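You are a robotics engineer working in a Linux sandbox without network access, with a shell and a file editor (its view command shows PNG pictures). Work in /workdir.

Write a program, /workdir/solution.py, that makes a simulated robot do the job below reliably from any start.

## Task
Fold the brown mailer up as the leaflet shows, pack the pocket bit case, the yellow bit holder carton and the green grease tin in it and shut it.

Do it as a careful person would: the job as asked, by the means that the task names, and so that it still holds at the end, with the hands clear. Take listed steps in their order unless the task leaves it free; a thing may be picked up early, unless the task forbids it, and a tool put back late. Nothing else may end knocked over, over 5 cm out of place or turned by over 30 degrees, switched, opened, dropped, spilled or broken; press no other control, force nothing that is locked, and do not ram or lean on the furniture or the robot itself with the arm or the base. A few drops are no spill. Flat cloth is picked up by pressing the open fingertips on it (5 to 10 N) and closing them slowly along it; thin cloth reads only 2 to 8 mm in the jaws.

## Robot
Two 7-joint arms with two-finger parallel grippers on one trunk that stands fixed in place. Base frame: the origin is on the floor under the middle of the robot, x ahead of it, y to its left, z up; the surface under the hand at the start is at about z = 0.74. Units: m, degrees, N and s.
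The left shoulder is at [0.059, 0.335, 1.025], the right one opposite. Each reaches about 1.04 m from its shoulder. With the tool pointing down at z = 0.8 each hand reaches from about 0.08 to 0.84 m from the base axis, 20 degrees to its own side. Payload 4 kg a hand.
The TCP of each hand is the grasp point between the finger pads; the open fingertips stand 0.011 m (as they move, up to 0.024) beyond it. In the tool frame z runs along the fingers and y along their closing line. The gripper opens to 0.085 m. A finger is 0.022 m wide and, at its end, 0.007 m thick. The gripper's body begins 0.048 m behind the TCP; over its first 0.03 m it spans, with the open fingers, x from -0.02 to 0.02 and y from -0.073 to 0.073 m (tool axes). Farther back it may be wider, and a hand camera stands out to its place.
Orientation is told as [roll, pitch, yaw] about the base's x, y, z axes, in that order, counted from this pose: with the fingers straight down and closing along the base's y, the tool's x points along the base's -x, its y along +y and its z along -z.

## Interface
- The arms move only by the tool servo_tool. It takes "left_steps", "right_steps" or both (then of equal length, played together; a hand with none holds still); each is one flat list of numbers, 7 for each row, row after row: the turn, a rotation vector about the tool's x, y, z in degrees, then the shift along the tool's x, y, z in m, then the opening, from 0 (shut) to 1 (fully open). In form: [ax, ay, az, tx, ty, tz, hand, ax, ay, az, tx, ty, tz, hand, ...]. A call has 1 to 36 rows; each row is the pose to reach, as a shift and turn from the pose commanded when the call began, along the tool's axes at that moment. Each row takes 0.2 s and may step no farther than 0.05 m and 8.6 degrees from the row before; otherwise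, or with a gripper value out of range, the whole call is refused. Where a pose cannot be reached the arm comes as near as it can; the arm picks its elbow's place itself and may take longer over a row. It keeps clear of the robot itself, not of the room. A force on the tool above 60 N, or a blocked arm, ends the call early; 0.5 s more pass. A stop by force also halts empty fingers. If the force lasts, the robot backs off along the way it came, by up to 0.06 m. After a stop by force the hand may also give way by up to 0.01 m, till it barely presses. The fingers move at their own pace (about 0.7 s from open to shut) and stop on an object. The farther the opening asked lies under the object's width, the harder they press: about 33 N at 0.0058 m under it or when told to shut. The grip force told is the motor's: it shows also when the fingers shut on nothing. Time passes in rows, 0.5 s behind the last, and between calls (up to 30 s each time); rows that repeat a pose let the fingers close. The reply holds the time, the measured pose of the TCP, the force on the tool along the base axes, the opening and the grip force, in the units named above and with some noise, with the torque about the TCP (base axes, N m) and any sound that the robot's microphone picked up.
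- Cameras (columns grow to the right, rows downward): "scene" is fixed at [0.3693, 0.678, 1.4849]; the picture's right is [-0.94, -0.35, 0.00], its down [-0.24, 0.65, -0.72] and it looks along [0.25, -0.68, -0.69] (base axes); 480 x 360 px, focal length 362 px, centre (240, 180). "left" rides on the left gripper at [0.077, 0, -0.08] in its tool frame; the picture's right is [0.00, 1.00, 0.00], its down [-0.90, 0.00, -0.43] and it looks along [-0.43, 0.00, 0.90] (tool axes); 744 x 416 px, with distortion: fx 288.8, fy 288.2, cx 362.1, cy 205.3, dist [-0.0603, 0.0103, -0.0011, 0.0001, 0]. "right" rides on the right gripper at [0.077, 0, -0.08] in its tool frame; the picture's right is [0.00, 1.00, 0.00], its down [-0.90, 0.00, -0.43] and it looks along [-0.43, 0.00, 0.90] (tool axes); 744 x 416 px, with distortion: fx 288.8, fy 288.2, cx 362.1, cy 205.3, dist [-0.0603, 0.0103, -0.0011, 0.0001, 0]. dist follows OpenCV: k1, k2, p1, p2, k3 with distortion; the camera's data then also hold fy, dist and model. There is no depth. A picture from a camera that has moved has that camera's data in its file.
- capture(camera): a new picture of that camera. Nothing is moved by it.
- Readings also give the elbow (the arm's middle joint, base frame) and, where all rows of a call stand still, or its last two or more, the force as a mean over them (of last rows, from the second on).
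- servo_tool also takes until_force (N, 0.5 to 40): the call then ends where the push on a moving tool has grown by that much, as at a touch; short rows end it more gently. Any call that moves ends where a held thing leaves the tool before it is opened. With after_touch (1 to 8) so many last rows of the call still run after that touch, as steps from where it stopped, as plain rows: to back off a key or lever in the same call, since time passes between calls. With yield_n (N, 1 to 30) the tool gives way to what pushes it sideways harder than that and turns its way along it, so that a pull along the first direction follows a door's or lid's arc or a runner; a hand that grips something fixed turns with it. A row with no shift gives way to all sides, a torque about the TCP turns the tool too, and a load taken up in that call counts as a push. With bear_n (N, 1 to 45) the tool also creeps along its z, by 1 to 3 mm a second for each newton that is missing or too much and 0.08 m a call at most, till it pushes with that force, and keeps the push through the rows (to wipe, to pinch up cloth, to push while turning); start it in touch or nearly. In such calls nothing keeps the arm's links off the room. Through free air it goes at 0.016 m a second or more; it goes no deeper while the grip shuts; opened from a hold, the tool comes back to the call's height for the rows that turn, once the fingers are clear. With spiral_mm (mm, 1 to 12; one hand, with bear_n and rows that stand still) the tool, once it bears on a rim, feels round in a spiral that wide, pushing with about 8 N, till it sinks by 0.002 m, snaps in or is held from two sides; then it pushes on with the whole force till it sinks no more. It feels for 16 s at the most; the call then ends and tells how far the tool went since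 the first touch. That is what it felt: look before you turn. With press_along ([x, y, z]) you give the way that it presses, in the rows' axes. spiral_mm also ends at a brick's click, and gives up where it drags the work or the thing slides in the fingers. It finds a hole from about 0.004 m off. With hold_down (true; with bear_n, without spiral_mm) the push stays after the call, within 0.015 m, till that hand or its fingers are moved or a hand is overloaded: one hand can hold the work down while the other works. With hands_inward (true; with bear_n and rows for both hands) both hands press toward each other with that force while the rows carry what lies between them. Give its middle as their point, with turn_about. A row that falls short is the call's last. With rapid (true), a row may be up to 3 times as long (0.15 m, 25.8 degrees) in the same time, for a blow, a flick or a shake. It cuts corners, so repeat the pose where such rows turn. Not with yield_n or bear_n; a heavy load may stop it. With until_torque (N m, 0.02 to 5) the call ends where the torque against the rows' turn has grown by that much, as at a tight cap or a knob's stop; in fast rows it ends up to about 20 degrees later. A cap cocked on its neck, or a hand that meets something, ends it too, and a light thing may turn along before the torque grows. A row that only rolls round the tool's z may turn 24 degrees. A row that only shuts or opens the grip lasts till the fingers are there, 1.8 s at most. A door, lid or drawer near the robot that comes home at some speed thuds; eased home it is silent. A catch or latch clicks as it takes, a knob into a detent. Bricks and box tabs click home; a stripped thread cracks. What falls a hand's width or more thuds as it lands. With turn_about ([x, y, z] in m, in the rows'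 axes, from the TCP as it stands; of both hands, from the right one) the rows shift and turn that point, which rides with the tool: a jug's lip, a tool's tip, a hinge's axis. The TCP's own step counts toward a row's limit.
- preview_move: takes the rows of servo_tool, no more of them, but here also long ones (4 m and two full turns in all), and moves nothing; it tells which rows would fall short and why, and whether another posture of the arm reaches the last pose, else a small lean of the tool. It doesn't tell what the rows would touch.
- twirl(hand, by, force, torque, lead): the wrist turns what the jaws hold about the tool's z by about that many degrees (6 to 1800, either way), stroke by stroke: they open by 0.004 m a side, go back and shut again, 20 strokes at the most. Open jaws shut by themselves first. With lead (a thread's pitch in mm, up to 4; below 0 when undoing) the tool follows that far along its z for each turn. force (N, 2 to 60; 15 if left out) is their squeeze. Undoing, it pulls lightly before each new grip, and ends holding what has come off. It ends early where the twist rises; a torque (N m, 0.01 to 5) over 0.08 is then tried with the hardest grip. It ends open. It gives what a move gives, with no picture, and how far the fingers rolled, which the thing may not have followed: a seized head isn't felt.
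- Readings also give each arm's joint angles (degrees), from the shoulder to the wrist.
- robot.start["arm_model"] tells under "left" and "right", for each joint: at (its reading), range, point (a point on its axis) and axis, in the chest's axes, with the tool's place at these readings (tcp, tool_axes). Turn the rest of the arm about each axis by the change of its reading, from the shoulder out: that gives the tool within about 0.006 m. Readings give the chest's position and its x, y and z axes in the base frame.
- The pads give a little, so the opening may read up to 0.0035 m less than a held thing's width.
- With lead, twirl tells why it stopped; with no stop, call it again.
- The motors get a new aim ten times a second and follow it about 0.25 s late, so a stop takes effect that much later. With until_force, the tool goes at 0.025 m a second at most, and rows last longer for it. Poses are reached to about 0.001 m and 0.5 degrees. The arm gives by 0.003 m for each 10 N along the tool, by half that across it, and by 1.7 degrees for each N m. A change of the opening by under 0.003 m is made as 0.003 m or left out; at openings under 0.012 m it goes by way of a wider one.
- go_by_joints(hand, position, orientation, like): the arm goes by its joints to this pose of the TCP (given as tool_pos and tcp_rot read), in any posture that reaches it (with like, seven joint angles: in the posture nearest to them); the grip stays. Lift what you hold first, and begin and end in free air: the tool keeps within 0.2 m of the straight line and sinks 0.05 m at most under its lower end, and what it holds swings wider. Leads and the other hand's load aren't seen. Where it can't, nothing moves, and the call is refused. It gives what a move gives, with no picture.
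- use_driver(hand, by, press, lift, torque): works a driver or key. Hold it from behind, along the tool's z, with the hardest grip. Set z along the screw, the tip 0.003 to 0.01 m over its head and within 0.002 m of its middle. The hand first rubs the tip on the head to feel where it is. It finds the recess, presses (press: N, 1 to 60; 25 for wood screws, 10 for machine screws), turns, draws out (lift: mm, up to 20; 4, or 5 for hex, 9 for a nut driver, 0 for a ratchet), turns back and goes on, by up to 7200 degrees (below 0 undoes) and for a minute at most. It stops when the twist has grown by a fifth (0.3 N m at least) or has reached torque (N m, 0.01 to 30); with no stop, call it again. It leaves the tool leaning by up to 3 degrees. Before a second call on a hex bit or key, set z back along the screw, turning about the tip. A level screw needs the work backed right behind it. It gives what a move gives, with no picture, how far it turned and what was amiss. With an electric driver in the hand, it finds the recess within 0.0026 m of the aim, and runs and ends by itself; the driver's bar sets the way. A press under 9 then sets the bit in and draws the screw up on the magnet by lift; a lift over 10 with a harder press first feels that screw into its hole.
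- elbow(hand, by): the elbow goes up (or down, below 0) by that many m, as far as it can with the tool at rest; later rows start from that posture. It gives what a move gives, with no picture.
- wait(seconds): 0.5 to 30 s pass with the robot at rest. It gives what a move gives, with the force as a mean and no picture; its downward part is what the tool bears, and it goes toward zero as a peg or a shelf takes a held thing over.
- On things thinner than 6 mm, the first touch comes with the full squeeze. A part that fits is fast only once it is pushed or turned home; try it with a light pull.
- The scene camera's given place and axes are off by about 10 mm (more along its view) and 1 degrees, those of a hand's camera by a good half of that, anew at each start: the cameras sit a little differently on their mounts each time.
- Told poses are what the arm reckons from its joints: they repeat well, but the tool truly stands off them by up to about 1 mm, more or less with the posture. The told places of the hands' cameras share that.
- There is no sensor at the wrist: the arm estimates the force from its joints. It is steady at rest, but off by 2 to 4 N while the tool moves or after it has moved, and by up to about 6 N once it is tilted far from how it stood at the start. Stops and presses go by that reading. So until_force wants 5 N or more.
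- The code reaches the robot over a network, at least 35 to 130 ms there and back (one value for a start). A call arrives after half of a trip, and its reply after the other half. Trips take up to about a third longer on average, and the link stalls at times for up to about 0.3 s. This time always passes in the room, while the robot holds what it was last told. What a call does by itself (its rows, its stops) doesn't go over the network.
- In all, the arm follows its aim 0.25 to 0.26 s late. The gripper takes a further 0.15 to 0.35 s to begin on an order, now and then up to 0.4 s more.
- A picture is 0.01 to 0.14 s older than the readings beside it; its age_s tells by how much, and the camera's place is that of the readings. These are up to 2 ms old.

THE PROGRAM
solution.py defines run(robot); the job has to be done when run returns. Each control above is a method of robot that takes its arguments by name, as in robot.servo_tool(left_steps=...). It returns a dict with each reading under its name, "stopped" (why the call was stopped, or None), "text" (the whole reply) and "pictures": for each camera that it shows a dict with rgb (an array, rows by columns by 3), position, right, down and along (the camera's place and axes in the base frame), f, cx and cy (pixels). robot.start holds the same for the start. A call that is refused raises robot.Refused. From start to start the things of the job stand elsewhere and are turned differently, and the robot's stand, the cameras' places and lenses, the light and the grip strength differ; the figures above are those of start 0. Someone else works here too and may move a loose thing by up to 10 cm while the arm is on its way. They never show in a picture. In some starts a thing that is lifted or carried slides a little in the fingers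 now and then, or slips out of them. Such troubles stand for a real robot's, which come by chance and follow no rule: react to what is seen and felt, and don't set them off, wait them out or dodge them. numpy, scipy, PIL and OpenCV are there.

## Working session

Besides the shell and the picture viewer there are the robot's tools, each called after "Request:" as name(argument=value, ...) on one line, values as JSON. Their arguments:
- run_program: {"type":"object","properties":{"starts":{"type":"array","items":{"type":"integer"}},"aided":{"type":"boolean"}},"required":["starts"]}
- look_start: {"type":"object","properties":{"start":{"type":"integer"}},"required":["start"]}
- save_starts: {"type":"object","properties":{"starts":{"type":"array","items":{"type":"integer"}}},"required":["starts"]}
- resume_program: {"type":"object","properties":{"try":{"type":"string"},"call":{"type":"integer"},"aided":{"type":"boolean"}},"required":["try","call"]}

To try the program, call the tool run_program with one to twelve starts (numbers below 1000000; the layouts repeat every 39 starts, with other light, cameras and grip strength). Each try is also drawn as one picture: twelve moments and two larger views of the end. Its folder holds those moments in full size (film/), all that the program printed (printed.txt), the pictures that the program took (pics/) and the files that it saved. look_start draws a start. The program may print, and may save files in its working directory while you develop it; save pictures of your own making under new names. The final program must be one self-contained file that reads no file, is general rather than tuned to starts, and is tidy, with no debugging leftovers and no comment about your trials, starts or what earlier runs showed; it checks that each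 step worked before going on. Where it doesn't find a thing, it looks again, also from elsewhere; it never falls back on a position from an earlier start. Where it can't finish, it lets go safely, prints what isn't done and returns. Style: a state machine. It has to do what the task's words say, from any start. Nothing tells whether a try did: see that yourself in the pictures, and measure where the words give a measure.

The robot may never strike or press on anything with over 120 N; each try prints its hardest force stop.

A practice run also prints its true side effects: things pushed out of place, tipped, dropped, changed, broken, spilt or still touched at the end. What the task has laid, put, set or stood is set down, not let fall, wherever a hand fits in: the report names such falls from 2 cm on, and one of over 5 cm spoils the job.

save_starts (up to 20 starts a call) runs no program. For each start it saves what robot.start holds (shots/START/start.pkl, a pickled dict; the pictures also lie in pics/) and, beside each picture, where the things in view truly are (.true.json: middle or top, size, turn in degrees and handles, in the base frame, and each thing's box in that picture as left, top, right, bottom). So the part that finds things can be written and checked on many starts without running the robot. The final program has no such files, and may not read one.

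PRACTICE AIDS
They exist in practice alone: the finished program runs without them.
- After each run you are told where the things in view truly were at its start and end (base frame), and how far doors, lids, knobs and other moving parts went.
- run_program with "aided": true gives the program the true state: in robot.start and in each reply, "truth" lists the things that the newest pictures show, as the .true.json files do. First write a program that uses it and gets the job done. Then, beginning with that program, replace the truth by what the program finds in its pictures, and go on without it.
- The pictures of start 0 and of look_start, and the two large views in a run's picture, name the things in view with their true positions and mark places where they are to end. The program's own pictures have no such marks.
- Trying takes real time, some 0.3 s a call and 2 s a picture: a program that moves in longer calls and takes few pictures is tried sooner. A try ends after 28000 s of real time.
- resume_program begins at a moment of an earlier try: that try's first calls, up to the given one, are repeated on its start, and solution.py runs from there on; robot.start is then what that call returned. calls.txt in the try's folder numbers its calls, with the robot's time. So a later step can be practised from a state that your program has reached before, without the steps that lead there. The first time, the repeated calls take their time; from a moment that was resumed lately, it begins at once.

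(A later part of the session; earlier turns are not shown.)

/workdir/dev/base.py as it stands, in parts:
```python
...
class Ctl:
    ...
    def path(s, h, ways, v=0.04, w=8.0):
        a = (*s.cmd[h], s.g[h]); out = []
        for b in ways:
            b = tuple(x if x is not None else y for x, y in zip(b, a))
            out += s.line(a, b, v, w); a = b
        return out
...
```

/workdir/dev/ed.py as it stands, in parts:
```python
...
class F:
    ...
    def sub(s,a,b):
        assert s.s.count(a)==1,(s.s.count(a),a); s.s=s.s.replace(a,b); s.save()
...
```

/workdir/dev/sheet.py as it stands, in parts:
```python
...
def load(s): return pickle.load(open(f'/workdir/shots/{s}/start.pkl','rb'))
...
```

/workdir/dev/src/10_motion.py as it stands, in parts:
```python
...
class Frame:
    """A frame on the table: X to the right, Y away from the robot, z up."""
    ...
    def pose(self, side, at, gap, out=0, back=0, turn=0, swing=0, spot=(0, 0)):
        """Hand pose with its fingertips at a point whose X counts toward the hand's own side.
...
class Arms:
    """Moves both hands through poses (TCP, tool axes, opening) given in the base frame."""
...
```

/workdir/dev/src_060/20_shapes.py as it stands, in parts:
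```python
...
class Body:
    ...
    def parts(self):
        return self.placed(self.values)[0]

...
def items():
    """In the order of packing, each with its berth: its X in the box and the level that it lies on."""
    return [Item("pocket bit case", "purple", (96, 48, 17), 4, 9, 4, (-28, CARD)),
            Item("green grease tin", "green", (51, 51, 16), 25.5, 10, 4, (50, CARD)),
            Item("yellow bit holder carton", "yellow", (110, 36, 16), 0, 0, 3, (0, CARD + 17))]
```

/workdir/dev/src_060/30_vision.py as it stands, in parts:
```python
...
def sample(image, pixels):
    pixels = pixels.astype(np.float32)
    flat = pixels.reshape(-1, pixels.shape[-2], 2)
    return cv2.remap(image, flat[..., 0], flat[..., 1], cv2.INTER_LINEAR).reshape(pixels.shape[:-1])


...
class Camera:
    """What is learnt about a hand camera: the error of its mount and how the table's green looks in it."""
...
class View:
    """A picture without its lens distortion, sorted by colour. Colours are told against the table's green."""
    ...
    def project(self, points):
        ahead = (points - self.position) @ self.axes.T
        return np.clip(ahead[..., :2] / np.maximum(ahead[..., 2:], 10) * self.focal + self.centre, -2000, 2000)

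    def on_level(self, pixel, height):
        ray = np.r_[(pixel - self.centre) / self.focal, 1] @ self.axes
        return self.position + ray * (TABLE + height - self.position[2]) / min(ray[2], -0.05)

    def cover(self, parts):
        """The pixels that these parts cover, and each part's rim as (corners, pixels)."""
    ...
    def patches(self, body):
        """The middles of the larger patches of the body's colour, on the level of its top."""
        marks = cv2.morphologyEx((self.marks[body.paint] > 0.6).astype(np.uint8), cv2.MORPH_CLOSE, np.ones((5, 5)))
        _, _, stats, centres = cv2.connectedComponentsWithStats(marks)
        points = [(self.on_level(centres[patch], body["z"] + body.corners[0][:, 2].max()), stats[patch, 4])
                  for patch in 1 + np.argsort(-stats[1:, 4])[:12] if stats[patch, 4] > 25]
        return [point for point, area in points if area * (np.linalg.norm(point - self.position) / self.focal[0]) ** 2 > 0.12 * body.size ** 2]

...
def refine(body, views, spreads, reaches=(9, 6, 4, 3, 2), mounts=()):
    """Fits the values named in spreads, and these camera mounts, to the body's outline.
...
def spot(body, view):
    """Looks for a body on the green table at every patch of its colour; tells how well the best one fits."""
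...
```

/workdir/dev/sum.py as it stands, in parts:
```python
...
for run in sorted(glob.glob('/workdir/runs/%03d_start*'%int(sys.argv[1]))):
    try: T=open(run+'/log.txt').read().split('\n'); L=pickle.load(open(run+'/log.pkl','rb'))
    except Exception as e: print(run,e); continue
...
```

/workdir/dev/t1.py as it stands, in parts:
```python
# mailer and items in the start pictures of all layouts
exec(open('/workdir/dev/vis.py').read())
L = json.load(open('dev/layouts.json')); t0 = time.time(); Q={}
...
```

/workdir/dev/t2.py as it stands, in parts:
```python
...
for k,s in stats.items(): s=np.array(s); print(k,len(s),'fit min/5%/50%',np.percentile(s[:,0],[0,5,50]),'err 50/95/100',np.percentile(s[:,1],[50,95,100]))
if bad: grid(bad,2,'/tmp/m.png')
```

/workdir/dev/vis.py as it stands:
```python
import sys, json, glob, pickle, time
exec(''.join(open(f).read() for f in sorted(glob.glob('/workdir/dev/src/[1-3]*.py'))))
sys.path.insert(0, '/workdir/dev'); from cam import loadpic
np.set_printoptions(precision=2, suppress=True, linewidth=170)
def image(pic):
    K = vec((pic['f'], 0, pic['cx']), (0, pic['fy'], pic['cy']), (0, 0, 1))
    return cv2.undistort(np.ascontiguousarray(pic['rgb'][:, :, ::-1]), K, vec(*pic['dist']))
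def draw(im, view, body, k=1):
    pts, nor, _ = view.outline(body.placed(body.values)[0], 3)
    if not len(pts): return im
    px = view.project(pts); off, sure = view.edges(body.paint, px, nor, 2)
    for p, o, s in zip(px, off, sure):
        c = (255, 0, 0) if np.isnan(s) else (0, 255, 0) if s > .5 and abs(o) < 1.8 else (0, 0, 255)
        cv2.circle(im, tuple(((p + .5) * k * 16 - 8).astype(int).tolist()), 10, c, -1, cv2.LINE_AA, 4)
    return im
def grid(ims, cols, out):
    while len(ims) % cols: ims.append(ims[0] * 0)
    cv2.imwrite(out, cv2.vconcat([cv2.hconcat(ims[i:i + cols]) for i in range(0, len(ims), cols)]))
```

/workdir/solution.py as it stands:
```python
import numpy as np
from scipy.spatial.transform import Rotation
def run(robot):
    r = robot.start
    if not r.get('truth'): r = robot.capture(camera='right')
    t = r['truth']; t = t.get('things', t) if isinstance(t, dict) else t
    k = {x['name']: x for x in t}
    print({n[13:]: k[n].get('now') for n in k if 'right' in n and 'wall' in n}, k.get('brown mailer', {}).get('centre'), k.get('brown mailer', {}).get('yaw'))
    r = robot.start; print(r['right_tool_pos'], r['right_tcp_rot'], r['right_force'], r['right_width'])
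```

```bash
cd /workdir && cat > dev/x8.py <<'E'
def run(robot):
    arms, side, box = Arms(robot), RIGHT, Frame(505, 6, -93)
    def pad(x, z, out=12): return box.pose(side, (x, -24, z), OPEN, out=out, spot=(0, OPEN / 2))
    def show(tag):
        t = arms.reply['truth']; t = t.get('things', t) if isinstance(t, dict) else t
        k = {x['name']: x for x in t}
        print(tag, [k.get('brown mailer right ' + n, {}).get('now') for n in ('outer wall', 'wall top', 'inner wall')], k.get('brown mailer', {}).get('centre'), arms.reply['right_force'])
    arms.aim[side] = pad(199, 30, 24)
    arms.go(side, *[pad(*p) for p in PATH], step=6); show('end')
    arms.go(side, pad(215, 45, 30), pad(235, 80, 30)); show('rest')
E
cat dev/src/[1-4]*.py dev/x8.py > solution.py; echo 'PATH = [(188, 40, 20), (180, 46, 20)]' >> solution.py
cat > /tmp/c.py <<'E'
import pickle
exec(open('/workdir/dev/vis.py').read())
L=pickle.load(open('/workdir/runs/062_start230/log.pkl','rb'))['looks']
l=L[12]; cam=Camera(); cam.mount[:]=l['mount']; cam.green=l['green']
v=View(dict(l['pic'],rgb=cv2.imdecode(l['png'],1)[:,:,::-1]),cam)
it=items()[2]; it.values[:]=l['items'][2]
print(v.patches(it), it.values)
ring = (it.size + 12) * vec(*[(cos(angle), sin(angle), 0) for angle in range(0, 360, 10)])
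for p in v.patches(it): print('ring', sample(np.maximum(v.table, v.paints["card"]), v.project(p + ring)).mean())
print(spot(it,v), it.values)
cv2.imwrite('/tmp/m.png',255*np.vstack([np.hstack([v.marks['yellow'],v.paints['yellow']]),np.hstack([v.table,v.marks['purple']])]))
E
python3 /tmp/c.py
```

```text
[] [ 503.74 -297.46    0.     32.15    0.     -0.  ]
0 [ 503.74 -297.46    0.     32.15    0.     -0.  ][ WARN:0@0.283] global loadsave.cpp:1063 imwrite_ Unsupported depth image for selected encoder is fallbacked to CV_8U.
```

Request:
resume_program(try="061_start218", call=132, aided=true)

```text
start 218: the program ran to its end; ended at 276 s after 2 calls; force stops 0; side effects: mailer front is still touched; picture: runs/064_start218/film.png
truly, at the start (base frame, m): brown mailer middle [0.567, -0.032, 0.741], turned -121.0 degrees; pocket bit case middle [0.618, 0.332, 0.748], turned -62.0 degrees; brown mailer inside top [0.571, -0.034, 0.743], turned -121.0 degrees; yellow bit holder carton middle [0.63, -0.344, 0.748], turned 155.0 degrees; green grease tin middle [0.755, -0.303, 0.748], turned 172.0 degrees; brown mailer right inner wall middle [0.47, -0.197, 0.741], turned to -0.0 degrees (shut 90.0, open 0.0); brown mailer right wall top middle [0.486, -0.17, 0.741], turned to -0.0 degrees (shut 90.0, open 0.0); brown mailer right outer wall middle [0.502, -0.142, 0.741], turned to -0.0 degrees (shut 90.0, open 0.0); brown mailer right back ear middle [0.576, -0.174, 0.741], turned to 0.0 degrees (shut 90.0, open 0.0); brown mailer left front ear middle [0.559, 0.109, 0.741], turned to -0.0 degrees (shut 90.0, open 0.0); brown mailer front wall middle [0.498, 0.009, 0.741], turned to 0.0 degrees (shut 90.0, open 0.0); brown mailer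 right front ear middle [0.439, -0.093, 0.741], turned to -0.0 degrees (shut 90.0, open 0.0); brown mailer right lid wing middle [0.65, -0.207, 0.741], turned to 0.0 degrees (shut 90.0, open 0.0); orange stubby screwdriver middle [0.529, -0.505, 0.753], turned 7.0 degrees; brown mailer left outer wall middle [0.632, 0.077, 0.741], turned to -0.0 degrees (shut 90.0, open 0.0); brown mailer left wall top middle [0.649, 0.105, 0.741], turned to -0.0 degrees (shut 90.0, open 0.0)
truly, at the end (base frame, m): brown mailer middle [0.505, 0.007, 0.742], turned -93.0 degrees; pocket bit case middle [0.618, 0.332, 0.748], turned -62.0 degrees; brown mailer inside top [0.509, 0.007, 0.743], turned -93.0 degrees; yellow bit holder carton middle [0.63, -0.344, 0.748], turned 155.0 degrees; green grease tin middle [0.755, -0.303, 0.748], turned 172.0 degrees; brown mailer front wall middle [0.453, 0.009, 0.77], turned to 88.6 degrees (shut 90.0, open 0.0); brown mailer left front ear middle [0.48, 0.105, 0.77], turned to 83.8 degrees (shut 90.0, open 0.0); brown mailer right inner wall middle [0.496, -0.182, 0.753], turned to 23.0 degrees (shut 90.0, open 0.0); brown mailer left outer wall middle [0.511, 0.134, 0.742], turned to 0.2 degrees (shut 90.0, open 0.0); brown mailer left back ear middle [0.548, 0.104, 0.774], turned to 78.1 degrees (shut 90.0, open 0.0); brown mailer right wall top middle [0.497, -0.153, 0.742], turned to 0.6 degrees (shut 90.0, open 0.0); brown mailer back wall middle [0.565, 0.004, 0.77], turned to 73.9 degrees (shut 90.0, open 0.0); brown mailer left wall top middle [0.513, 0.166, 0.742], turned to -0.1 degrees (shut 90.0, open 0.0); brown mailer right front ear middle [0.47, -0.09, 0.77], turned to 82.6 degrees (shut 90.0, open 0.0); brown mailer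 right outer wall middle [0.499, -0.121, 0.741], turned to 0.0 degrees (shut 90.0, open 0.0); brown mailer right lid wing middle [0.581, -0.105, 0.846], turned to 0.0 degrees (shut 90.0, open 0.0)
truly, parts that move: brown mailer right inner wall turns from 90 (shut) to 0 (open) degrees: -0 at the start, -0 to 48.6 on the way, 23 at the end; brown mailer right wall top turns from 90 (shut) to 0 (open) degrees: -0 at the start, -0 to 13.8 on the way, 0.6 at the end; brown mailer right outer wall turns from 90 (shut) to 0 (open) degrees: -0 at the start, -0 to 5.4 on the way, 0 at the end; brown mailer right back ear turns from 90 (shut) to 0 (open) degrees: 0 at the start, 0 to 81.9 on the way, 81.8 at the end; brown mailer left front ear turns from 90 (shut) to 0 (open) degrees: -0 at the start, -0 to 83.9 on the way, 83.8 at the end; brown mailer front wall turns from 90 (shut) to 0 (open) degrees: 0 at the start, 0 to 88.8 on the way, 88.6 at the end; brown mailer right front ear turns from 90 (shut) to 0 (open) degrees: -0 at the start, -0 to 82.6 on the way, 82.6 at the end; brown mailer right lid wing turns from 90 (shut) to 0 (open) degrees: 0 at the start, 0 to 0 on the way, 0 at the end
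end [5.4, 9.8, 48.6] [0.505, 0.011, 0.742] [-0.9, 1.6, 0.1]
rest [0.0, 0.6, 23.0] [0.505, 0.007, 0.742] [-2.5, 2.1, -0.6]
```

View /tmp/m.png

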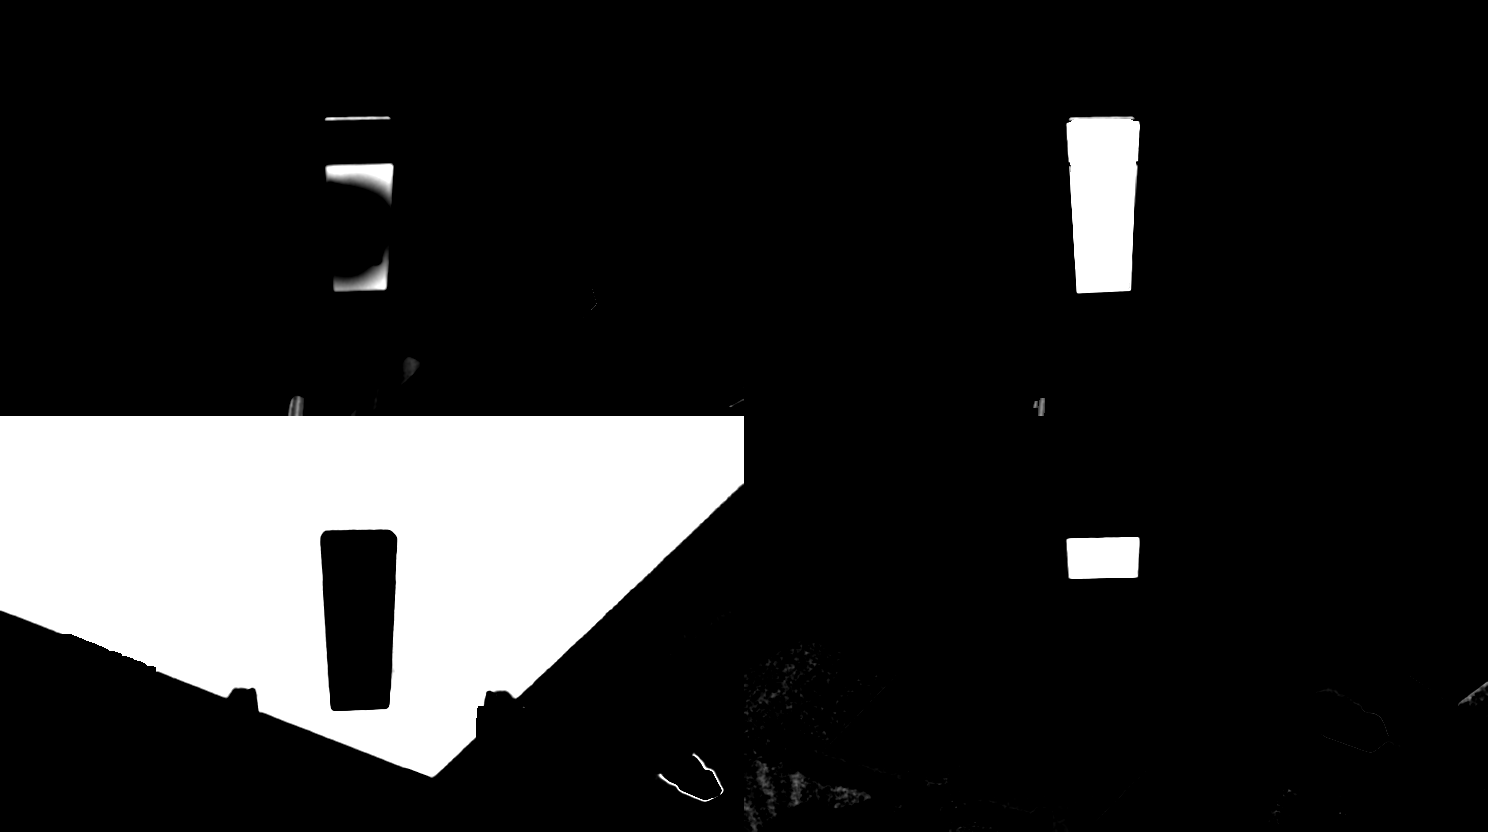

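```bash
cd /workdir && cat dev/src/[1-4]*.py dev/x8.py > solution.py; echo 'PATH = [(187, 42, 32), (180, 48, 36)]' >> solution.py
```

```text
(no output)
```

Request:
resume_program(try="061_start218", call=132, aided=true)

```text
start 218: the program ran to its end; ended at 276 s after 2 calls; force stops 0; side effects: mailer front is still touched; picture: runs/065_start218/film.png
truly, at the start (base frame, m): brown mailer middle [0.567, -0.032, 0.741], turned -121.0 degrees; pocket bit case middle [0.618, 0.332, 0.748], turned -62.0 degrees; brown mailer inside top [0.571, -0.034, 0.743], turned -121.0 degrees; yellow bit holder carton middle [0.63, -0.344, 0.748], turned 155.0 degrees; green grease tin middle [0.755, -0.303, 0.748], turned 172.0 degrees; brown mailer right inner wall middle [0.47, -0.197, 0.741], turned to -0.0 degrees (shut 90.0, open 0.0); brown mailer right wall top middle [0.486, -0.17, 0.741], turned to -0.0 degrees (shut 90.0, open 0.0); brown mailer right outer wall middle [0.502, -0.142, 0.741], turned to -0.0 degrees (shut 90.0, open 0.0); brown mailer right back ear middle [0.576, -0.174, 0.741], turned to 0.0 degrees (shut 90.0, open 0.0); brown mailer left front ear middle [0.559, 0.109, 0.741], turned to -0.0 degrees (shut 90.0, open 0.0); brown mailer front wall middle [0.498, 0.009, 0.741], turned to 0.0 degrees (shut 90.0, open 0.0); brown mailer right front ear middle [0.439, -0.093, 0.741], turned to -0.0 degrees (shut 90.0, open 0.0); brown mailer right lid wing middle [0.65, -0.207, 0.741], turned to 0.0 degrees (shut 90.0, open 0.0); orange stubby screwdriver middle [0.529, -0.505, 0.753], turned 7.0 degrees; brown mailer left outer wall middle [0.632, 0.077, 0.741], turned to -0.0 degrees (shut 90.0, open 0.0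); brown mailer left wall top middle [0.649, 0.105, 0.741], turned to -0.0 degrees (shut 90.0, open 0.0)
truly, at the end (base frame, m): brown mailer middle [0.505, 0.007, 0.742], turned -93.0 degrees; pocket bit case middle [0.618, 0.332, 0.748], turned -62.0 degrees; brown mailer inside top [0.509, 0.007, 0.743], turned -93.0 degrees; yellow bit holder carton middle [0.63, -0.344, 0.748], turned 155.0 degrees; green grease tin middle [0.755, -0.303, 0.748], turned 172.0 degrees; brown mailer front wall middle [0.453, 0.01, 0.77], turned to 88.6 degrees (shut 90.0, open 0.0); brown mailer left front ear middle [0.48, 0.106, 0.77], turned to 83.8 degrees (shut 90.0, open 0.0); brown mailer left outer wall middle [0.512, 0.134, 0.742], turned to 0.2 degrees (shut 90.0, open 0.0); brown mailer right inner wall middle [0.496, -0.183, 0.749], turned to 13.5 degrees (shut 90.0, open 0.0); brown mailer left back ear middle [0.548, 0.105, 0.774], turned to 78.1 degrees (shut 90.0, open 0.0); brown mailer right wall top middle [0.497, -0.153, 0.742], turned to 0.2 degrees (shut 90.0, open 0.0); brown mailer back wall middle [0.565, 0.004, 0.77], turned to 74.0 degrees (shut 90.0, open 0.0); brown mailer left wall top middle [0.513, 0.167, 0.742], turned to -0.1 degrees (shut 90.0, open 0.0); brown mailer right front ear middle [0.47, -0.089, 0.77], turned to 82.6 degrees (shut 90.0, open 0.0); brown mailer right outer wall middle [0.499, -0.12, 0.742], turned to 0.1 degrees (shut 90.0, open 0.0); brown mailer right lid wing middle [0.581, -0.105, 0.846], turned to 0.0 degrees (shut 90.0, open 0.0)
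truly, parts that move: brown mailer right inner wall turns from 90 (shut) to 0 (open) degrees: -0 at the start, -0 to 28.4 on the way, 13.5 at the end; brown mailer right wall top turns from 90 (shut) to 0 (open) degrees: -0 at the start, -0 to 13.8 on the way, 0.2 at the end; brown mailer right outer wall turns from 90 (shut) to 0 (open) degrees: -0 at the start, -0 to 15 on the way, 0.1 at the end; brown mailer right back ear turns from 90 (shut) to 0 (open) degrees: 0 at the start, 0 to 81.9 on the way, 81.9 at the end; brown mailer left front ear turns from 90 (shut) to 0 (open) degrees: -0 at the start, -0 to 83.9 on the way, 83.8 at the end; brown mailer front wall turns from 90 (shut) to 0 (open) degrees: 0 at the start, 0 to 88.8 on the way, 88.6 at the end; brown mailer right front ear turns from 90 (shut) to 0 (open) degrees: -0 at the start, -0 to 82.6 on the way, 82.6 at the end; brown mailer right lid wing turns from 90 (shut) to 0 (open) degrees: 0 at the start, 0 to 0 on the way, 0 at the end
end [15.0, 10.3, 28.4] [0.505, 0.008, 0.742] [-2.0, 0.0, -1.7]
rest [0.1, 0.2, 13.5] [0.505, 0.007, 0.742] [-2.4, 2.1, -0.3]
```

```bash
cd /workdir && cat dev/src/[1-4]*.py dev/x8.py > solution.py; echo 'PATH = [(188, 38, 18), (176, 45, 15)]' >> solution.py
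```

```text
(no output)
```

Request:
resume_program(try="061_start218", call=132, aided=true)

```text
start 218: the program ran to its end; ended at 277 s after 2 calls; force stops 0; side effects: mailer front is still touched; picture: runs/066_start218/film.png
truly, at the start (base frame, m): brown mailer middle [0.567, -0.032, 0.741], turned -121.0 degrees; pocket bit case middle [0.618, 0.332, 0.748], turned -62.0 degrees; brown mailer inside top [0.571, -0.034, 0.743], turned -121.0 degrees; yellow bit holder carton middle [0.63, -0.344, 0.748], turned 155.0 degrees; green grease tin middle [0.755, -0.303, 0.748], turned 172.0 degrees; brown mailer right inner wall middle [0.47, -0.197, 0.741], turned to -0.0 degrees (shut 90.0, open 0.0); brown mailer right wall top middle [0.486, -0.17, 0.741], turned to -0.0 degrees (shut 90.0, open 0.0); brown mailer right outer wall middle [0.502, -0.142, 0.741], turned to -0.0 degrees (shut 90.0, open 0.0); brown mailer right back ear middle [0.576, -0.174, 0.741], turned to 0.0 degrees (shut 90.0, open 0.0); brown mailer left front ear middle [0.559, 0.109, 0.741], turned to -0.0 degrees (shut 90.0, open 0.0); brown mailer front wall middle [0.498, 0.009, 0.741], turned to 0.0 degrees (shut 90.0, open 0.0); brown mailer right front ear middle [0.439, -0.093, 0.741], turned to -0.0 degrees (shut 90.0, open 0.0); brown mailer right lid wing middle [0.65, -0.207, 0.741], turned to 0.0 degrees (shut 90.0, open 0.0); orange stubby screwdriver middle [0.529, -0.505, 0.753], turned 7.0 degrees; brown mailer left outer wall middle [0.632, 0.077, 0.741], turned to -0.0 degrees (shut 90.0, open 0.0); brown mailer left wall top middle [0.649, 0.105, 0.741], turned to -0.0 degrees (shut 90.0, open 0.0)
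truly, at the end (base frame, m): brown mailer middle [0.505, 0.006, 0.741], turned -93.0 degrees; pocket bit case middle [0.618, 0.332, 0.748], turned -62.0 degrees; brown mailer inside top [0.509, 0.006, 0.743], turned -93.0 degrees; yellow bit holder carton middle [0.63, -0.344, 0.748], turned 155.0 degrees; green grease tin middle [0.755, -0.303, 0.748], turned 172.0 degrees; brown mailer front wall middle [0.453, 0.009, 0.77], turned to 88.5 degrees (shut 90.0, open 0.0); brown mailer left front ear middle [0.48, 0.105, 0.77], turned to 83.8 degrees (shut 90.0, open 0.0); brown mailer right inner wall middle [0.496, -0.182, 0.754], turned to 25.6 degrees (shut 90.0, open 0.0); brown mailer left outer wall middle [0.512, 0.134, 0.742], turned to 0.2 degrees (shut 90.0, open 0.0); brown mailer left back ear middle [0.548, 0.104, 0.774], turned to 78.1 degrees (shut 90.0, open 0.0); brown mailer right wall top middle [0.497, -0.153, 0.742], turned to 0.8 degrees (shut 90.0, open 0.0); brown mailer back wall middle [0.565, 0.003, 0.77], turned to 73.8 degrees (shut 90.0, open 0.0); brown mailer left wall top middle [0.513, 0.166, 0.742], turned to -0.1 degrees (shut 90.0, open 0.0); brown mailer right front ear middle [0.47, -0.09, 0.77], turned to 82.6 degrees (shut 90.0, open 0.0); brown mailer right outer wall middle [0.499, -0.121, 0.742], turned to 0.0 degrees (shut 90.0, open 0.0); brown mailer right lid wing middle [0.581, -0.106, 0.846], turned to 0.0 degrees (shut 90.0, open 0.0)
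truly, parts that move: brown mailer right inner wall turns from 90 (shut) to 0 (open) degrees: -0 at the start, -0 to 51.2 on the way, 25.6 at the end; brown mailer right wall top turns from 90 (shut) to 0 (open) degrees: -0 at the start, -0 to 13.8 on the way, 0.8 at the end; brown mailer right outer wall turns from 90 (shut) to 0 (open) degrees: -0 at the start, -0 to 8.4 on the way, 0 at the end; brown mailer right back ear turns from 90 (shut) to 0 (open) degrees: 0 at the start, 0 to 81.9 on the way, 81.8 at the end; brown mailer left front ear turns from 90 (shut) to 0 (open) degrees: -0 at the start, -0 to 83.9 on the way, 83.8 at the end; brown mailer front wall turns from 90 (shut) to 0 (open) degrees: 0 at the start, 0 to 88.8 on the way, 88.5 at the end; brown mailer right front ear turns from 90 (shut) to 0 (open) degrees: -0 at the start, -0 to 82.6 on the way, 82.6 at the end; brown mailer right lid wing turns from 90 (shut) to 0 (open) degrees: 0 at the start, 0 to 0 on the way, 0 at the end
end [8.4, 10.0, 51.2] [0.505, 0.008, 0.741] [-0.4, 0.8, 0.5]
rest [0.0, 0.8, 25.6] [0.505, 0.006, 0.742] [-1.6, 0.3, -2.2]
```

```bash
cd /workdir && for t in t1 t2 t3; do echo "--- $t"; head -30 dev/$t.py | cut -c1-200; done; cat dev/vis.py | head -20; (time python3 dev/t3.py > /tmp/t3_before.txt 2>&1) 2>&1 | grep real; tail -5 /tmp/t3_before.txt
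```

```text
--- t1
# mailer and items in the start pictures of all layouts
exec(open('/workdir/dev/vis.py').read())
L = json.load(open('dev/layouts.json')); t0 = time.time(); Q={}
for i in range(39):
    l = L[str(i)]; V={c:View(loadpic(f'shots/{i}/pics/000_{c}.png'), Camera()) for c in ('left','right')}
    m=mailer(); q=next((f for f in (spot(m,v) for v in V.values()) if f>FOUND),0); e=np.hypot(m['x']-1000*l['m'][0],m['y']-1000*l['m'][1])
    if q<.6 or e>25 or abs(wrap(m['yaw']-l['m'][2]))>4: print(i,'mailer',round(q,2),round(e),round(wrap(m['yaw']-l['m'][2])))
    for c,v in V.items():
        m = mailer(); m['x'],m['y'],m['yaw']=1000*l['m'][0],1000*l['m'][1],l['m'][2]; refine(m,[v],{'yaw':0.3},mounts=[v.mount])
        for it in items():
            q = spot(it, v); t = l['items'][it.name]; e=np.hypot(it['x']-1000*t[0], it['y']-1000*t[1])
            Q.setdefault(it.paint,set()); 
            if q>FOUND: Q[it.paint].add(i)
            if q>FOUND and e>15: print(i,c,it.paint,round(q,2),round(e),it.values[:2].round())
print({k:sorted(set(range(39))-v) for k,v in Q.items()},time.time() - t0)
--- t2
# item regression over logged close looks:  t2.py [first run]
exec(open('/workdir/dev/vis.py').read())
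import os
bad=[]; stats={}
for run in sorted(glob.glob('/workdir/runs/0[5-9]*')+glob.glob('/workdir/runs/1*')):
    if int(os.path.basename(run)[:3])<int(sys.argv[1]) or not os.path.exists(run+'/log.pkl'): continue
    L=pickle.load(open(run+'/log.pkl','rb'))['looks']; last=None
    for i,l in enumerate(L):
        if l['by'] not in('pick','overviews') or not l['known']: continue
        cam=Camera(); cam.mount[:]=l['mount']; cam.green=l['green']
        pic=dict(l['pic'],rgb=cv2.imdecode(l['png'],1)[:,:,::-1]); v=None
        for it in items():
            t=l['known'].get(it.name)
            if not t or it.name not in l['fresh'] or t['centre'][2]>.749: continue
            c=1000*vec(*t['centre']); key=(it.name,tuple((c/3).round()),tuple((100*vec(*pic['position'])).round()))
            if np.linalg.norm(c-1000*vec(*pic['position']))>270 or key==last: continue
            v=v or View(pic,cam); px=v.project(c)
            if abs(px[0]-372)>150 or not 70<px[1]<300: continue
            last=key; it.values[:2]=c[:2]+30; it["yaw"]=t["yaw"]+(i%7)*.9; f=spot(it,v); e=it.values[:2]-c[:2]
            stats.setdefault(it.paint,[]).append((f,np.linalg.norm(e)))
            if f<.65 or np.linalg.norm(e)>3.5:
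                print(os.path.basename(run),i,it.paint,round(f,2),e.round(1))
                if len(bad)<8: im=image(pic); draw(im,v,it); bad.append(np.hstack([im[:,200:540],cv2.cvtColor((255*v.paints[it.paint]).astype(np.uint8),8)[:,200:540]])[40:380])
for k,s in stats.items(): s=np.array(s); print(k,len(s),'fit min/5%/50%',np.percentile(s[:,0],[0,5,50]),'err 50/95/100',np.percentile(s[:,1],[50,95,100]))
if bad: grid(bad,2,'/tmp/m.png')
--- t3
# t3.py RUN_start paint look... : picture, paint, and log-ratio profile along the middle column
exec(open('/workdir/dev/vis.py').read())
run=glob.glob("/workdir/runs/%03d_start%s" % (int(sys.argv[1].split("_")[0]), sys.argv[1].split("_")[1]))[0]; L=pickle.load(open(run+'/log.pkl','rb'))['looks']; ims=[]
for i in map(int,sys.argv[3:]):
    l=L[i]; cam=Camera(); cam.mount[:]=l['mount']; cam.green=l['green']; pic=dict(l['pic'],rgb=cv2.imdecode(l['png'],1)[:,:,::-1]); v=View(pic,cam)
    it=[x for x in items() if x.paint==sys.argv[2]][0]; c=1000*vec(*l['known'][it.name]['centre']); it.values[:2]=c[:2]; f=spot(it,v); print(i,round(f,2),it.values[:2]-c[:2])
    im=image(pic); raw=im.copy(); draw(im,v,it); ims.append(np.hstack([im[:,240:500],cv2.cvtColor((255*v.paints[it.paint]).astype(np.uint8),8)[:,240:500]]))
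    g=np.log(cv2.GaussianBlur(raw[:,:,::-1].astype(np.float32),(0,0),.8)+4); r,b=cam.balance(g[...,0]-g[...,1],g[...,2]-g[...,1],np.exp(g[...,1])); x=int(v.project(c)[0])+20
    if len(ims)==1: print(*[f'{y}:{r[y,x]:.2f},{b[y,x]:.2f},{np.exp(g[y,x,1]):.0f}' for y in range(200,340,8)])
grid(ims,min(len(ims),2),'/tmp/m.png')
import sys, json, glob, pickle, time
exec(''.join(open(f).read() for f in sorted(glob.glob('/workdir/dev/src/[1-3]*.py'))))
sys.path.insert(0, '/workdir/dev'); from cam import loadpic
np.set_printoptions(precision=2, suppress=True, linewidth=170)
def image(pic):
    K = vec((pic['f'], 0, pic['cx']), (0, pic['fy'], pic['cy']), (0, 0, 1))
    return cv2.undistort(np.ascontiguousarray(pic['rgb'][:, :, ::-1]), K, vec(*pic['dist']))
def draw(im, view, body, k=1):
    pts, nor, _ = view.outline(body.placed(body.values)[0], 3)
    if not len(pts): return im
    px = view.project(pts); off, sure = view.edges(body.paint, px, nor, 2)
    for p, o, s in zip(px, off, sure):
        c = (255, 0, 0) if np.isnan(s) else (0, 255, 0) if s > .5 and abs(o) < 1.8 else (0, 0, 255)
        cv2.circle(im, tuple(((p + .5) * k * 16 - 8).astype(int).tolist()), 10, c, -1, cv2.LINE_AA, 4)
    return im
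def grid(ims, cols, out):
    while len(ims) % cols: ims.append(ims[0] * 0)
    cv2.imwrite(out, cv2.vconcat([cv2.hconcat(ims[i:i + cols]) for i in range(0, len(ims), cols)]))
real	0m0.568s
Traceback (most recent call last):
  File "/workdir/dev/t3.py", line 3, in <module>
    run=glob.glob("/workdir/runs/%03d_start%s" % (int(sys.argv[1].split("_")[0]), sys.argv[1].split("_")[1]))[0]; L=pickle.load(open(run+'/log.pkl','rb'))['looks']; ims=[]
                                                      ~~~~~~~~^^^
IndexError: list index out of range
```

```bash
cd /workdir && (python3 dev/t1.py > /tmp/t1_before.txt 2>&1 &) ; python3 dev/t2.py 57 > /tmp/t2_before.txt 2>&1; cat > dev/t4.py <<'E'
# shares of marks and paint inside the fitted outline at the 'measure' looks
exec(open('/workdir/dev/vis.py').read())
import os,re
S={}
for run in sorted(glob.glob('/workdir/runs/0[5-9]*')):
    if int(os.path.basename(run)[:3])<int(sys.argv[1]) or not os.path.exists(run+'/log.pkl'): continue
    L=pickle.load(open(run+'/log.pkl','rb'))['looks']
    for m in re.finditer(r'#(\d+) n\d+ measure (\w+) (\w+) at .*? tilt (\S+) err \[(.*?)\]',open(run+'/log.txt').read()):
        i=int(m[1]); l=L[i]; k=[x.paint for x in items()].index(m[3]); it=items()[k]; it.values[:]=l['items'][k]
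        cam=Camera(); cam.mount[:]=l['mount']; cam.green=l['green']; v=View(dict(l['pic'],rgb=cv2.imdecode(l['png'],1)[:,:,::-1]),cam)
        refine(it,[v],{"x":4,"y":4,"z":.3,"yaw":1,"pitch":2},reaches=(16,10,6,4,3,2)); mask=v.cover(it.parts())[0]>0
        S.setdefault(m[3],[]).append((round(float(v.marks[m[3]][mask].mean()),2),round(float(v.paints[m[3]][mask].mean()),2),m[2],os.path.basename(run),i,round(float(np.linalg.norm(vec(*map(float,m[5].split())))))))
for k,s in S.items(): print(k,len(s)); print(*sorted(s)[:7],sep='\n'); print('min paint',sorted(s,key=lambda x:x[1])[:3])
E
python3 dev/t4.py 56; cat /tmp/t1_before.txt /tmp/t2_before.txt
```

```text
green 99
(0.21, 0.89, 'True', '057_start148', 17, 1)
(0.3, 0.89, 'True', '057_start148', 18, 1)
(0.33, 0.88, 'True', '057_start127', 14, 2)
(0.41, 0.86, 'True', '057_start127', 15, 2)
(0.41, 0.92, 'True', '057_start117', 14, 2)
(0.41, 0.92, 'True', '057_start117', 15, 2)
(0.49, 0.97, 'True', '060_start148', 14, 1)
min paint [(0.41, 0.86, 'True', '057_start127', 15, 2), (0.53, 0.87, 'True', '060_start173', 63, 2), (0.55, 0.87, 'True', '060_start175', 63, 1)]
yellow 107
(0.35, 0.97, 'True', '060_start157', 68, 1)
(0.5, 0.98, 'True', '057_start122', 14, 2)
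(0.51, 0.95, 'True', '060_start173', 67, 2)
(0.51, 0.97, 'True', '057_start122', 63, 2)
(0.51, 0.98, 'True', '057_start122', 15, 2)
(0.52, 0.96, 'True', '060_start164', 60, 2)
(0.52, 0.97, 'True', '057_start127', 18, 1)
min paint [(0.79, 0.94, 'True', '056_start21', 13, 2), (0.51, 0.95, 'True', '060_start173', 67, 2), (0.61, 0.95, 'True', '060_start173', 69, 2)]
purple 104
(0.35, 0.95, 'True', '060_start157', 52, 2)
(0.35, 0.95, 'True', '060_start165', 56, 2)
(0.36, 0.97, 'True', '060_start165', 52, 2)
(0.37, 0.97, 'True', '060_start165', 14, 1)
(0.37, 0.97, 'True', '060_start165', 15, 1)
(0.38, 0.96, 'True', '057_start124', 56, 2)
(0.38, 0.96, 'True', '057_start128', 55, 2)
min paint [(0.4, 0.94, 'True', '060_start175', 54, 3), (0.39, 0.95, 'True', '057_start128', 53, 3), (0.4, 0.95, 'True', '057_start128', 54, 2)]
057_start127 16 yellow 0.82 [ 2.3 -2.8]
057_start127 67 yellow 0.81 [ 2.8 -2.8]
060_start168 58 yellow 0.83 [-0.4 -3.6]
060_start173 65 yellow 0.82 [3.5 0.1]
062_start230 12 yellow 0 [30. 30.]
062_start230 16 yellow 0 [30. 30.]
062_start230 18 yellow 0 [30. 30.]
062_start230 20 yellow 0 [30. 30.]
062_start230 22 yellow 0 [30. 30.]
062_start230 30 yellow 0 [30. 30.]
green 59 fit min/5%/50% [0.81 0.88 0.95] err 50/95/100 [1.1  2.08 3.02]
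purple 69 fit min/5%/50% [0.88 0.94 0.96] err 50/95/100 [1.17 2.44 3.03]
yellow 99 fit min/5%/50% [0.   0.   0.96] err 50/95/100 [ 1.11 42.43 42.43]
```

```bash
cd /workdir && sleep 20; cat /tmp/t1_before.txt; python3 - <<'E'
import sys; sys.path.insert(0,'dev')
from ed import F
v=F(30)
v.sub('''        mask = self.cover(body.parts())[0] > 0
        return self.marks[body.paint][mask].sum() > 0.15 * mask.sum()
''','''        mask = self.cover(body.parts())[0] > 0
        return self.paints[body.paint][mask].sum() > 0.35 * mask.sum()
''')
v.sub('''        """The middles of the larger patches of the body's colour, on the level of its top."""
        marks = cv2.morphologyEx((self.marks[body.paint] > 0.6).astype(np.uint8), cv2.MORPH_CLOSE, np.ones((5, 5)))
        _, _, stats, centres = cv2.connectedComponentsWithStats(marks)
        points = [(self.on_level(centres[patch], body["z"] + body.corners[0][:, 2].max()), stats[patch, 4])
                  for patch in 1 + np.argsort(-stats[1:, 4])[:12] if stats[patch, 4] > 25]
        return [point for point, area in points if area * (np.linalg.norm(point - self.position) / self.focal[0]) ** 2 > 0.12 * body.size ** 2]
''','''        """The middles of the larger patches of the body's colour, on the level of its top; those under glare come last."""
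        points = []
        for colour in (self.marks[body.paint], self.paints[body.paint]):
            mask = cv2.morphologyEx((colour > 0.6).astype(np.uint8), cv2.MORPH_CLOSE, np.ones((5, 5)))
            _, _, stats, centres = cv2.connectedComponentsWithStats(mask)
            for patch in 1 + np.argsort(-stats[1:, 4])[:12]:
                point, area = self.on_level(centres[patch], body["z"] + body.corners[0][:, 2].max()), stats[patch, 4]
                large = area > max(25, 0.12 * (body.size * self.focal[0] / np.linalg.norm(point - self.position)) ** 2)
                if large and all(np.linalg.norm(point - other) > 10 for other in points):
                    points.append(point)
        return points
''')
j=F(50)
j.sub('pad(187, 42, 32), pad(180, 48, 36)','pad(188, 38, 18), pad(178, 45, 16)')
E
cat dev/ed.py; git diff --no-index --stat dev/src_060 dev/src; (python3 dev/t1.py > /tmp/t1_after.txt 2>&1 &) ; python3 dev/t2.py 57; sleep 30; cat /tmp/t1_after.txt
cat > dev/x9.py <<'E'
def run(robot):
    arms, side, box = Arms(robot), RIGHT, Frame(505, 7, -93)
    def pad(x, z, out=12): return box.pose(side, (x, -24, z), OPEN, out=out, spot=(0, OPEN / 2))
    def show(tag):
        t = arms.reply['truth']; t = t.get('things', t) if isinstance(t, dict) else t
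        k = {x['name']: x for x in t}
        print(tag, [k.get('brown mailer right ' + n, {}).get('now') for n in ('outer wall', 'wall top', 'inner wall')], k.get('brown mailer', {}).get('centre'), arms.reply['right_force'])
    arms.go(side, pad(227, 50), pad(227, 8)); show('before')
    arms.go(side, pad(226, -0.5), pad(214, -0.5), pad(212, 10), pad(207, 20, 16), pad(199, 30, 24), step=3.5); show('mid')
    arms.go(side, pad(188, 38, 18), pad(178, 45, 16), step=6); show('end')
    arms.go(side, pad(215, 45, 30), pad(235, 80, 30)); show('rest')
E
cat dev/src/[1-4]*.py dev/x9.py > solution.py
```

```text
5 right purple 0.65 37 [693. 295.]
17 right purple 0.71 44 [518. 269.]
21 left purple 0.71 33 [668. 245.]
22 left yellow 0.68 54 [ 448. -305.]
26 right purple 0.59 28 [695. 370.]
34 left yellow 0.79 53 [ 544. -334.]
36 left yellow 0.77 57 [ 505. -239.]
{'purple': [], 'green': [], 'yellow': []} 82.70515084266663
import sys
class F:
    def __init__(s,n): import glob; s.p=glob.glob(f'/workdir/dev/src/{n}_*.py')[0]; s.s=open(s.p).read()
    def sub(s,a,b):
        assert s.s.count(a)==1,(s.s.count(a),a); s.s=s.s.replace(a,b); s.save()
    def between(s,a,b,new):
        i=s.s.index(a); j=s.s.index(b,i) if b else len(s.s); s.s=s.s[:i]+new+s.s[j:]; s.save()
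    def save(s): open(s.p,'w').write(s.s)
057_start127 16 yellow 0.82 [ 2.3 -2.8]
057_start127 67 yellow 0.81 [ 2.8 -2.8]
060_start168 58 yellow 0.83 [-0.4 -3.6]
060_start173 65 yellow 0.82 [3.5 0.1]
green 59 fit min/5%/50% [0.82 0.88 0.95] err 50/95/100 [1.1  2.08 3.02]
purple 69 fit min/5%/50% [0.88 0.94 0.96] err 50/95/100 [1.17 2.44 3.03]
yellow 99 fit min/5%/50% [0.81 0.83 0.96] err 50/95/100 [1.1  3.   3.92]bash: git: command not found
```

Request:
resume_program(try="061_start218", call=135, aided=true)

```text
start 218: the program ran to its end; ended at 288 s after 4 calls; force stops 0; side effects: mailer front is still touched; picture: runs/067_start218/film.png
truly, at the start (base frame, m): brown mailer middle [0.567, -0.032, 0.741], turned -121.0 degrees; pocket bit case middle [0.618, 0.332, 0.748], turned -62.0 degrees; brown mailer inside top [0.571, -0.034, 0.743], turned -121.0 degrees; yellow bit holder carton middle [0.63, -0.344, 0.748], turned 155.0 degrees; green grease tin middle [0.755, -0.303, 0.748], turned 172.0 degrees; brown mailer right inner wall middle [0.47, -0.197, 0.741], turned to -0.0 degrees (shut 90.0, open 0.0); brown mailer right wall top middle [0.486, -0.17, 0.741], turned to -0.0 degrees (shut 90.0, open 0.0); brown mailer right outer wall middle [0.502, -0.142, 0.741], turned to -0.0 degrees (shut 90.0, open 0.0); brown mailer right back ear middle [0.576, -0.174, 0.741], turned to 0.0 degrees (shut 90.0, open 0.0); brown mailer left front ear middle [0.559, 0.109, 0.741], turned to -0.0 degrees (shut 90.0, open 0.0); brown mailer front wall middle [0.498, 0.009, 0.741], turned to 0.0 degrees (shut 90.0, open 0.0); brown mailer right front ear middle [0.439, -0.093, 0.741], turned to -0.0 degrees (shut 90.0, open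 0.0); brown mailer right lid wing middle [0.65, -0.207, 0.741], turned to 0.0 degrees (shut 90.0, open 0.0); orange stubby screwdriver middle [0.529, -0.505, 0.753], turned 7.0 degrees; brown mailer left outer wall middle [0.632, 0.077, 0.741], turned to -0.0 degrees (shut 90.0, open 0.0); brown mailer left wall top middle [0.649, 0.105, 0.741], turned to -0.0 degrees (shut 90.0, open 0.0)
truly, at the end (base frame, m): brown mailer middle [0.505, 0.008, 0.742], turned -93.0 degrees; pocket bit case middle [0.618, 0.332, 0.748], turned -62.0 degrees; brown mailer inside top [0.509, 0.007, 0.743], turned -93.0 degrees; yellow bit holder carton middle [0.63, -0.344, 0.748], turned 155.0 degrees; green grease tin middle [0.755, -0.303, 0.748], turned 172.0 degrees; brown mailer front wall middle [0.453, 0.01, 0.77], turned to 88.6 degrees (shut 90.0, open 0.0); brown mailer left front ear middle [0.48, 0.106, 0.77], turned to 83.8 degrees (shut 90.0, open 0.0); brown mailer left outer wall middle [0.511, 0.135, 0.742], turned to 0.2 degrees (shut 90.0, open 0.0); brown mailer left back ear middle [0.548, 0.105, 0.774], turned to 78.1 degrees (shut 90.0, open 0.0); brown mailer right inner wall middle [0.495, -0.183, 0.75], turned to 15.2 degrees (shut 90.0, open 0.0); brown mailer right wall top middle [0.497, -0.152, 0.742], turned to 0.4 degrees (shut 90.0, open 0.0); brown mailer back wall middle [0.564, 0.005, 0.77], turned to 73.9 degrees (shut 90.0, open 0.0); brown mailer left wall top middle [0.513, 0.167, 0.742], turned to -0.1 degrees (shut 90.0, open 0.0); brown mailer right front ear middle [0.47, -0.089, 0.77], turned to 82.6 degrees (shut 90.0, open 0.0); brown mailer right outer wall middle [0.498, -0.12, 0.742], turned to 0.2 degrees (shut 90.0, open 0.0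); brown mailer right lid wing middle [0.58, -0.104, 0.846], turned to 0.0 degrees (shut 90.0, open 0.0)
truly, parts that move: brown mailer right inner wall turns from 90 (shut) to 0 (open) degrees: -0 at the start, -0 to 38.2 on the way, 15.2 at the end; brown mailer right wall top turns from 90 (shut) to 0 (open) degrees: -0 at the start, -0 to 14.3 on the way, 0.4 at the end; brown mailer right outer wall turns from 90 (shut) to 0 (open) degrees: -0 at the start, -0 to 15 on the way, 0.2 at the end; brown mailer right back ear turns from 90 (shut) to 0 (open) degrees: 0 at the start, 0 to 81.9 on the way, 81.8 at the end; brown mailer left front ear turns from 90 (shut) to 0 (open) degrees: -0 at the start, -0 to 83.9 on the way, 83.8 at the end; brown mailer front wall turns from 90 (shut) to 0 (open) degrees: 0 at the start, 0 to 88.8 on the way, 88.6 at the end; brown mailer right front ear turns from 90 (shut) to 0 (open) degrees: -0 at the start, -0 to 82.6 on the way, 82.6 at the end; brown mailer right lid wing turns from 90 (shut) to 0 (open) degrees: 0 at the start, 0 to 0 on the way, 0 at the end
before [0.1, 0.2, 13.5] [0.505, 0.007, 0.742] [0.4, 1.7, 0.8]
mid [6.4, 7.2, 24.9] [0.505, 0.008, 0.742] [-0.9, 0.8, -1.9]
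end [12.4, 14.3, 38.2] [0.505, 0.008, 0.742] [0.2, 1.0, 0.4]
rest [0.2, 0.4, 15.2] [0.505, 0.008, 0.742] [-0.2, 1.3, -1.3]
```

```bash
cd /workdir && cat /tmp/t1_after.txt; sed -i 's/pad(178, 45, 16), step=6/pad(178 - 13.5, 45, 16), step=6/' dev/x9.py && cat dev/src/[1-4]*.py dev/x9.py > solution.py
```

```text
5 right purple 0.65 37 [693. 295.]
17 right purple 0.71 44 [518. 269.]
21 left purple 0.71 33 [668. 245.]
22 left yellow 0.68 54 [ 448. -305.]
26 right purple 0.59 28 [695. 370.]
34 left yellow 0.79 53 [ 544. -334.]
36 left yellow 0.77 57 [ 505. -239.]
{'purple': [], 'green': [], 'yellow': []} 86.71947002410889
```

Request:
resume_program(try="061_start218", call=135, aided=true)

```text
start 218: the program ran to its end; ended at 289 s after 4 calls; force stops 0; side effects: mailer front is still touched; picture: runs/068_start218/film.png
truly, at the start (base frame, m): brown mailer middle [0.567, -0.032, 0.741], turned -121.0 degrees; pocket bit case middle [0.618, 0.332, 0.748], turned -62.0 degrees; brown mailer inside top [0.571, -0.034, 0.743], turned -121.0 degrees; yellow bit holder carton middle [0.63, -0.344, 0.748], turned 155.0 degrees; green grease tin middle [0.755, -0.303, 0.748], turned 172.0 degrees; brown mailer right inner wall middle [0.47, -0.197, 0.741], turned to -0.0 degrees (shut 90.0, open 0.0); brown mailer right wall top middle [0.486, -0.17, 0.741], turned to -0.0 degrees (shut 90.0, open 0.0); brown mailer right outer wall middle [0.502, -0.142, 0.741], turned to -0.0 degrees (shut 90.0, open 0.0); brown mailer right back ear middle [0.576, -0.174, 0.741], turned to 0.0 degrees (shut 90.0, open 0.0); brown mailer left front ear middle [0.559, 0.109, 0.741], turned to -0.0 degrees (shut 90.0, open 0.0); brown mailer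 front wall middle [0.498, 0.009, 0.741], turned to 0.0 degrees (shut 90.0, open 0.0); brown mailer right front ear middle [0.439, -0.093, 0.741], turned to -0.0 degrees (shut 90.0, open 0.0); brown mailer right lid wing middle [0.65, -0.207, 0.741], turned to 0.0 degrees (shut 90.0, open 0.0); orange stubby screwdriver middle [0.529, -0.505, 0.753], turned 7.0 degrees; brown mailer left outer wall middle [0.632, 0.077, 0.741], turned to -0.0 degrees (shut 90.0, open 0.0); brown mailer left wall top middle [0.649, 0.105, 0.741], turned to -0.0 degrees (shut 90.0, open 0.0)
truly, at the end (base frame, m): brown mailer middle [0.505, 0.008, 0.742], turned -93.0 degrees; pocket bit case middle [0.618, 0.332, 0.748], turned -62.0 degrees; brown mailer inside top [0.509, 0.008, 0.743], turned -93.0 degrees; yellow bit holder carton middle [0.63, -0.344, 0.748], turned 155.0 degrees; green grease tin middle [0.755, -0.303, 0.748], turned 172.0 degrees; brown mailer front wall middle [0.453, 0.01, 0.77], turned to 88.6 degrees (shut 90.0, open 0.0); brown mailer left front ear middle [0.48, 0.106, 0.77], turned to 83.8 degrees (shut 90.0, open 0.0); brown mailer right inner wall middle [0.495, -0.181, 0.755], turned to 18.9 degrees (shut 90.0, open 0.0); brown mailer left outer wall middle [0.511, 0.135, 0.742], turned to 0.2 degrees (shut 90.0, open 0.0); brown mailer left back ear middle [0.548, 0.105, 0.774], turned to 78.1 degrees (shut 90.0, open 0.0); brown mailer right wall top middle [0.497, -0.152, 0.744], turned to 0.6 degrees (shut 90.0, open 0.0); brown mailer back wall middle [0.564, 0.005, 0.77], turned to 73.9 degrees (shut 90.0, open 0.0); brown mailer left wall top middle [0.513, 0.167, 0.742], turned to -0.1 degrees (shut 90.0, open 0.0); brown mailer right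 front ear middle [0.47, -0.088, 0.77], turned to 82.6 degrees (shut 90.0, open 0.0); brown mailer right outer wall middle [0.498, -0.12, 0.743], turned to 2.4 degrees (shut 90.0, open 0.0); brown mailer right lid wing middle [0.581, -0.104, 0.846], turned to 0.0 degrees (shut 90.0, open 0.0)
truly, parts that move: brown mailer right inner wall turns from 90 (shut) to 0 (open) degrees: -0 at the start, -0 to 44.7 on the way, 18.9 at the end; brown mailer right wall top turns from 90 (shut) to 0 (open) degrees: -0 at the start, -0 to 14.5 on the way, 0.6 at the end; brown mailer right outer wall turns from 90 (shut) to 0 (open) degrees: -0 at the start, -0 to 15.9 on the way, 2.4 at the end; brown mailer right back ear turns from 90 (shut) to 0 (open) degrees: 0 at the start, 0 to 81.9 on the way, 81.8 at the end; brown mailer left front ear turns from 90 (shut) to 0 (open) degrees: -0 at the start, -0 to 83.9 on the way, 83.8 at the end; brown mailer front wall turns from 90 (shut) to 0 (open) degrees: 0 at the start, 0 to 88.8 on the way, 88.6 at the end; brown mailer right front ear turns from 90 (shut) to 0 (open) degrees: -0 at the start, -0 to 82.6 on the way, 82.6 at the end; brown mailer right lid wing turns from 90 (shut) to 0 (open) degrees: 0 at the start, 0 to 0 on the way, 0 at the end
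before [0.1, 0.2, 13.5] [0.505, 0.007, 0.742] [0.4, 1.7, 0.8]
mid [6.3, 7.6, 25.6] [0.505, 0.008, 0.742] [-0.7, 1.1, -1.4]
end [15.9, 14.5, 44.7] [0.505, 0.008, 0.742] [0.0, -0.9, 0.6]
rest [2.4, 0.6, 18.9] [0.505, 0.008, 0.742] [0.0, 1.9, 0.4]
```

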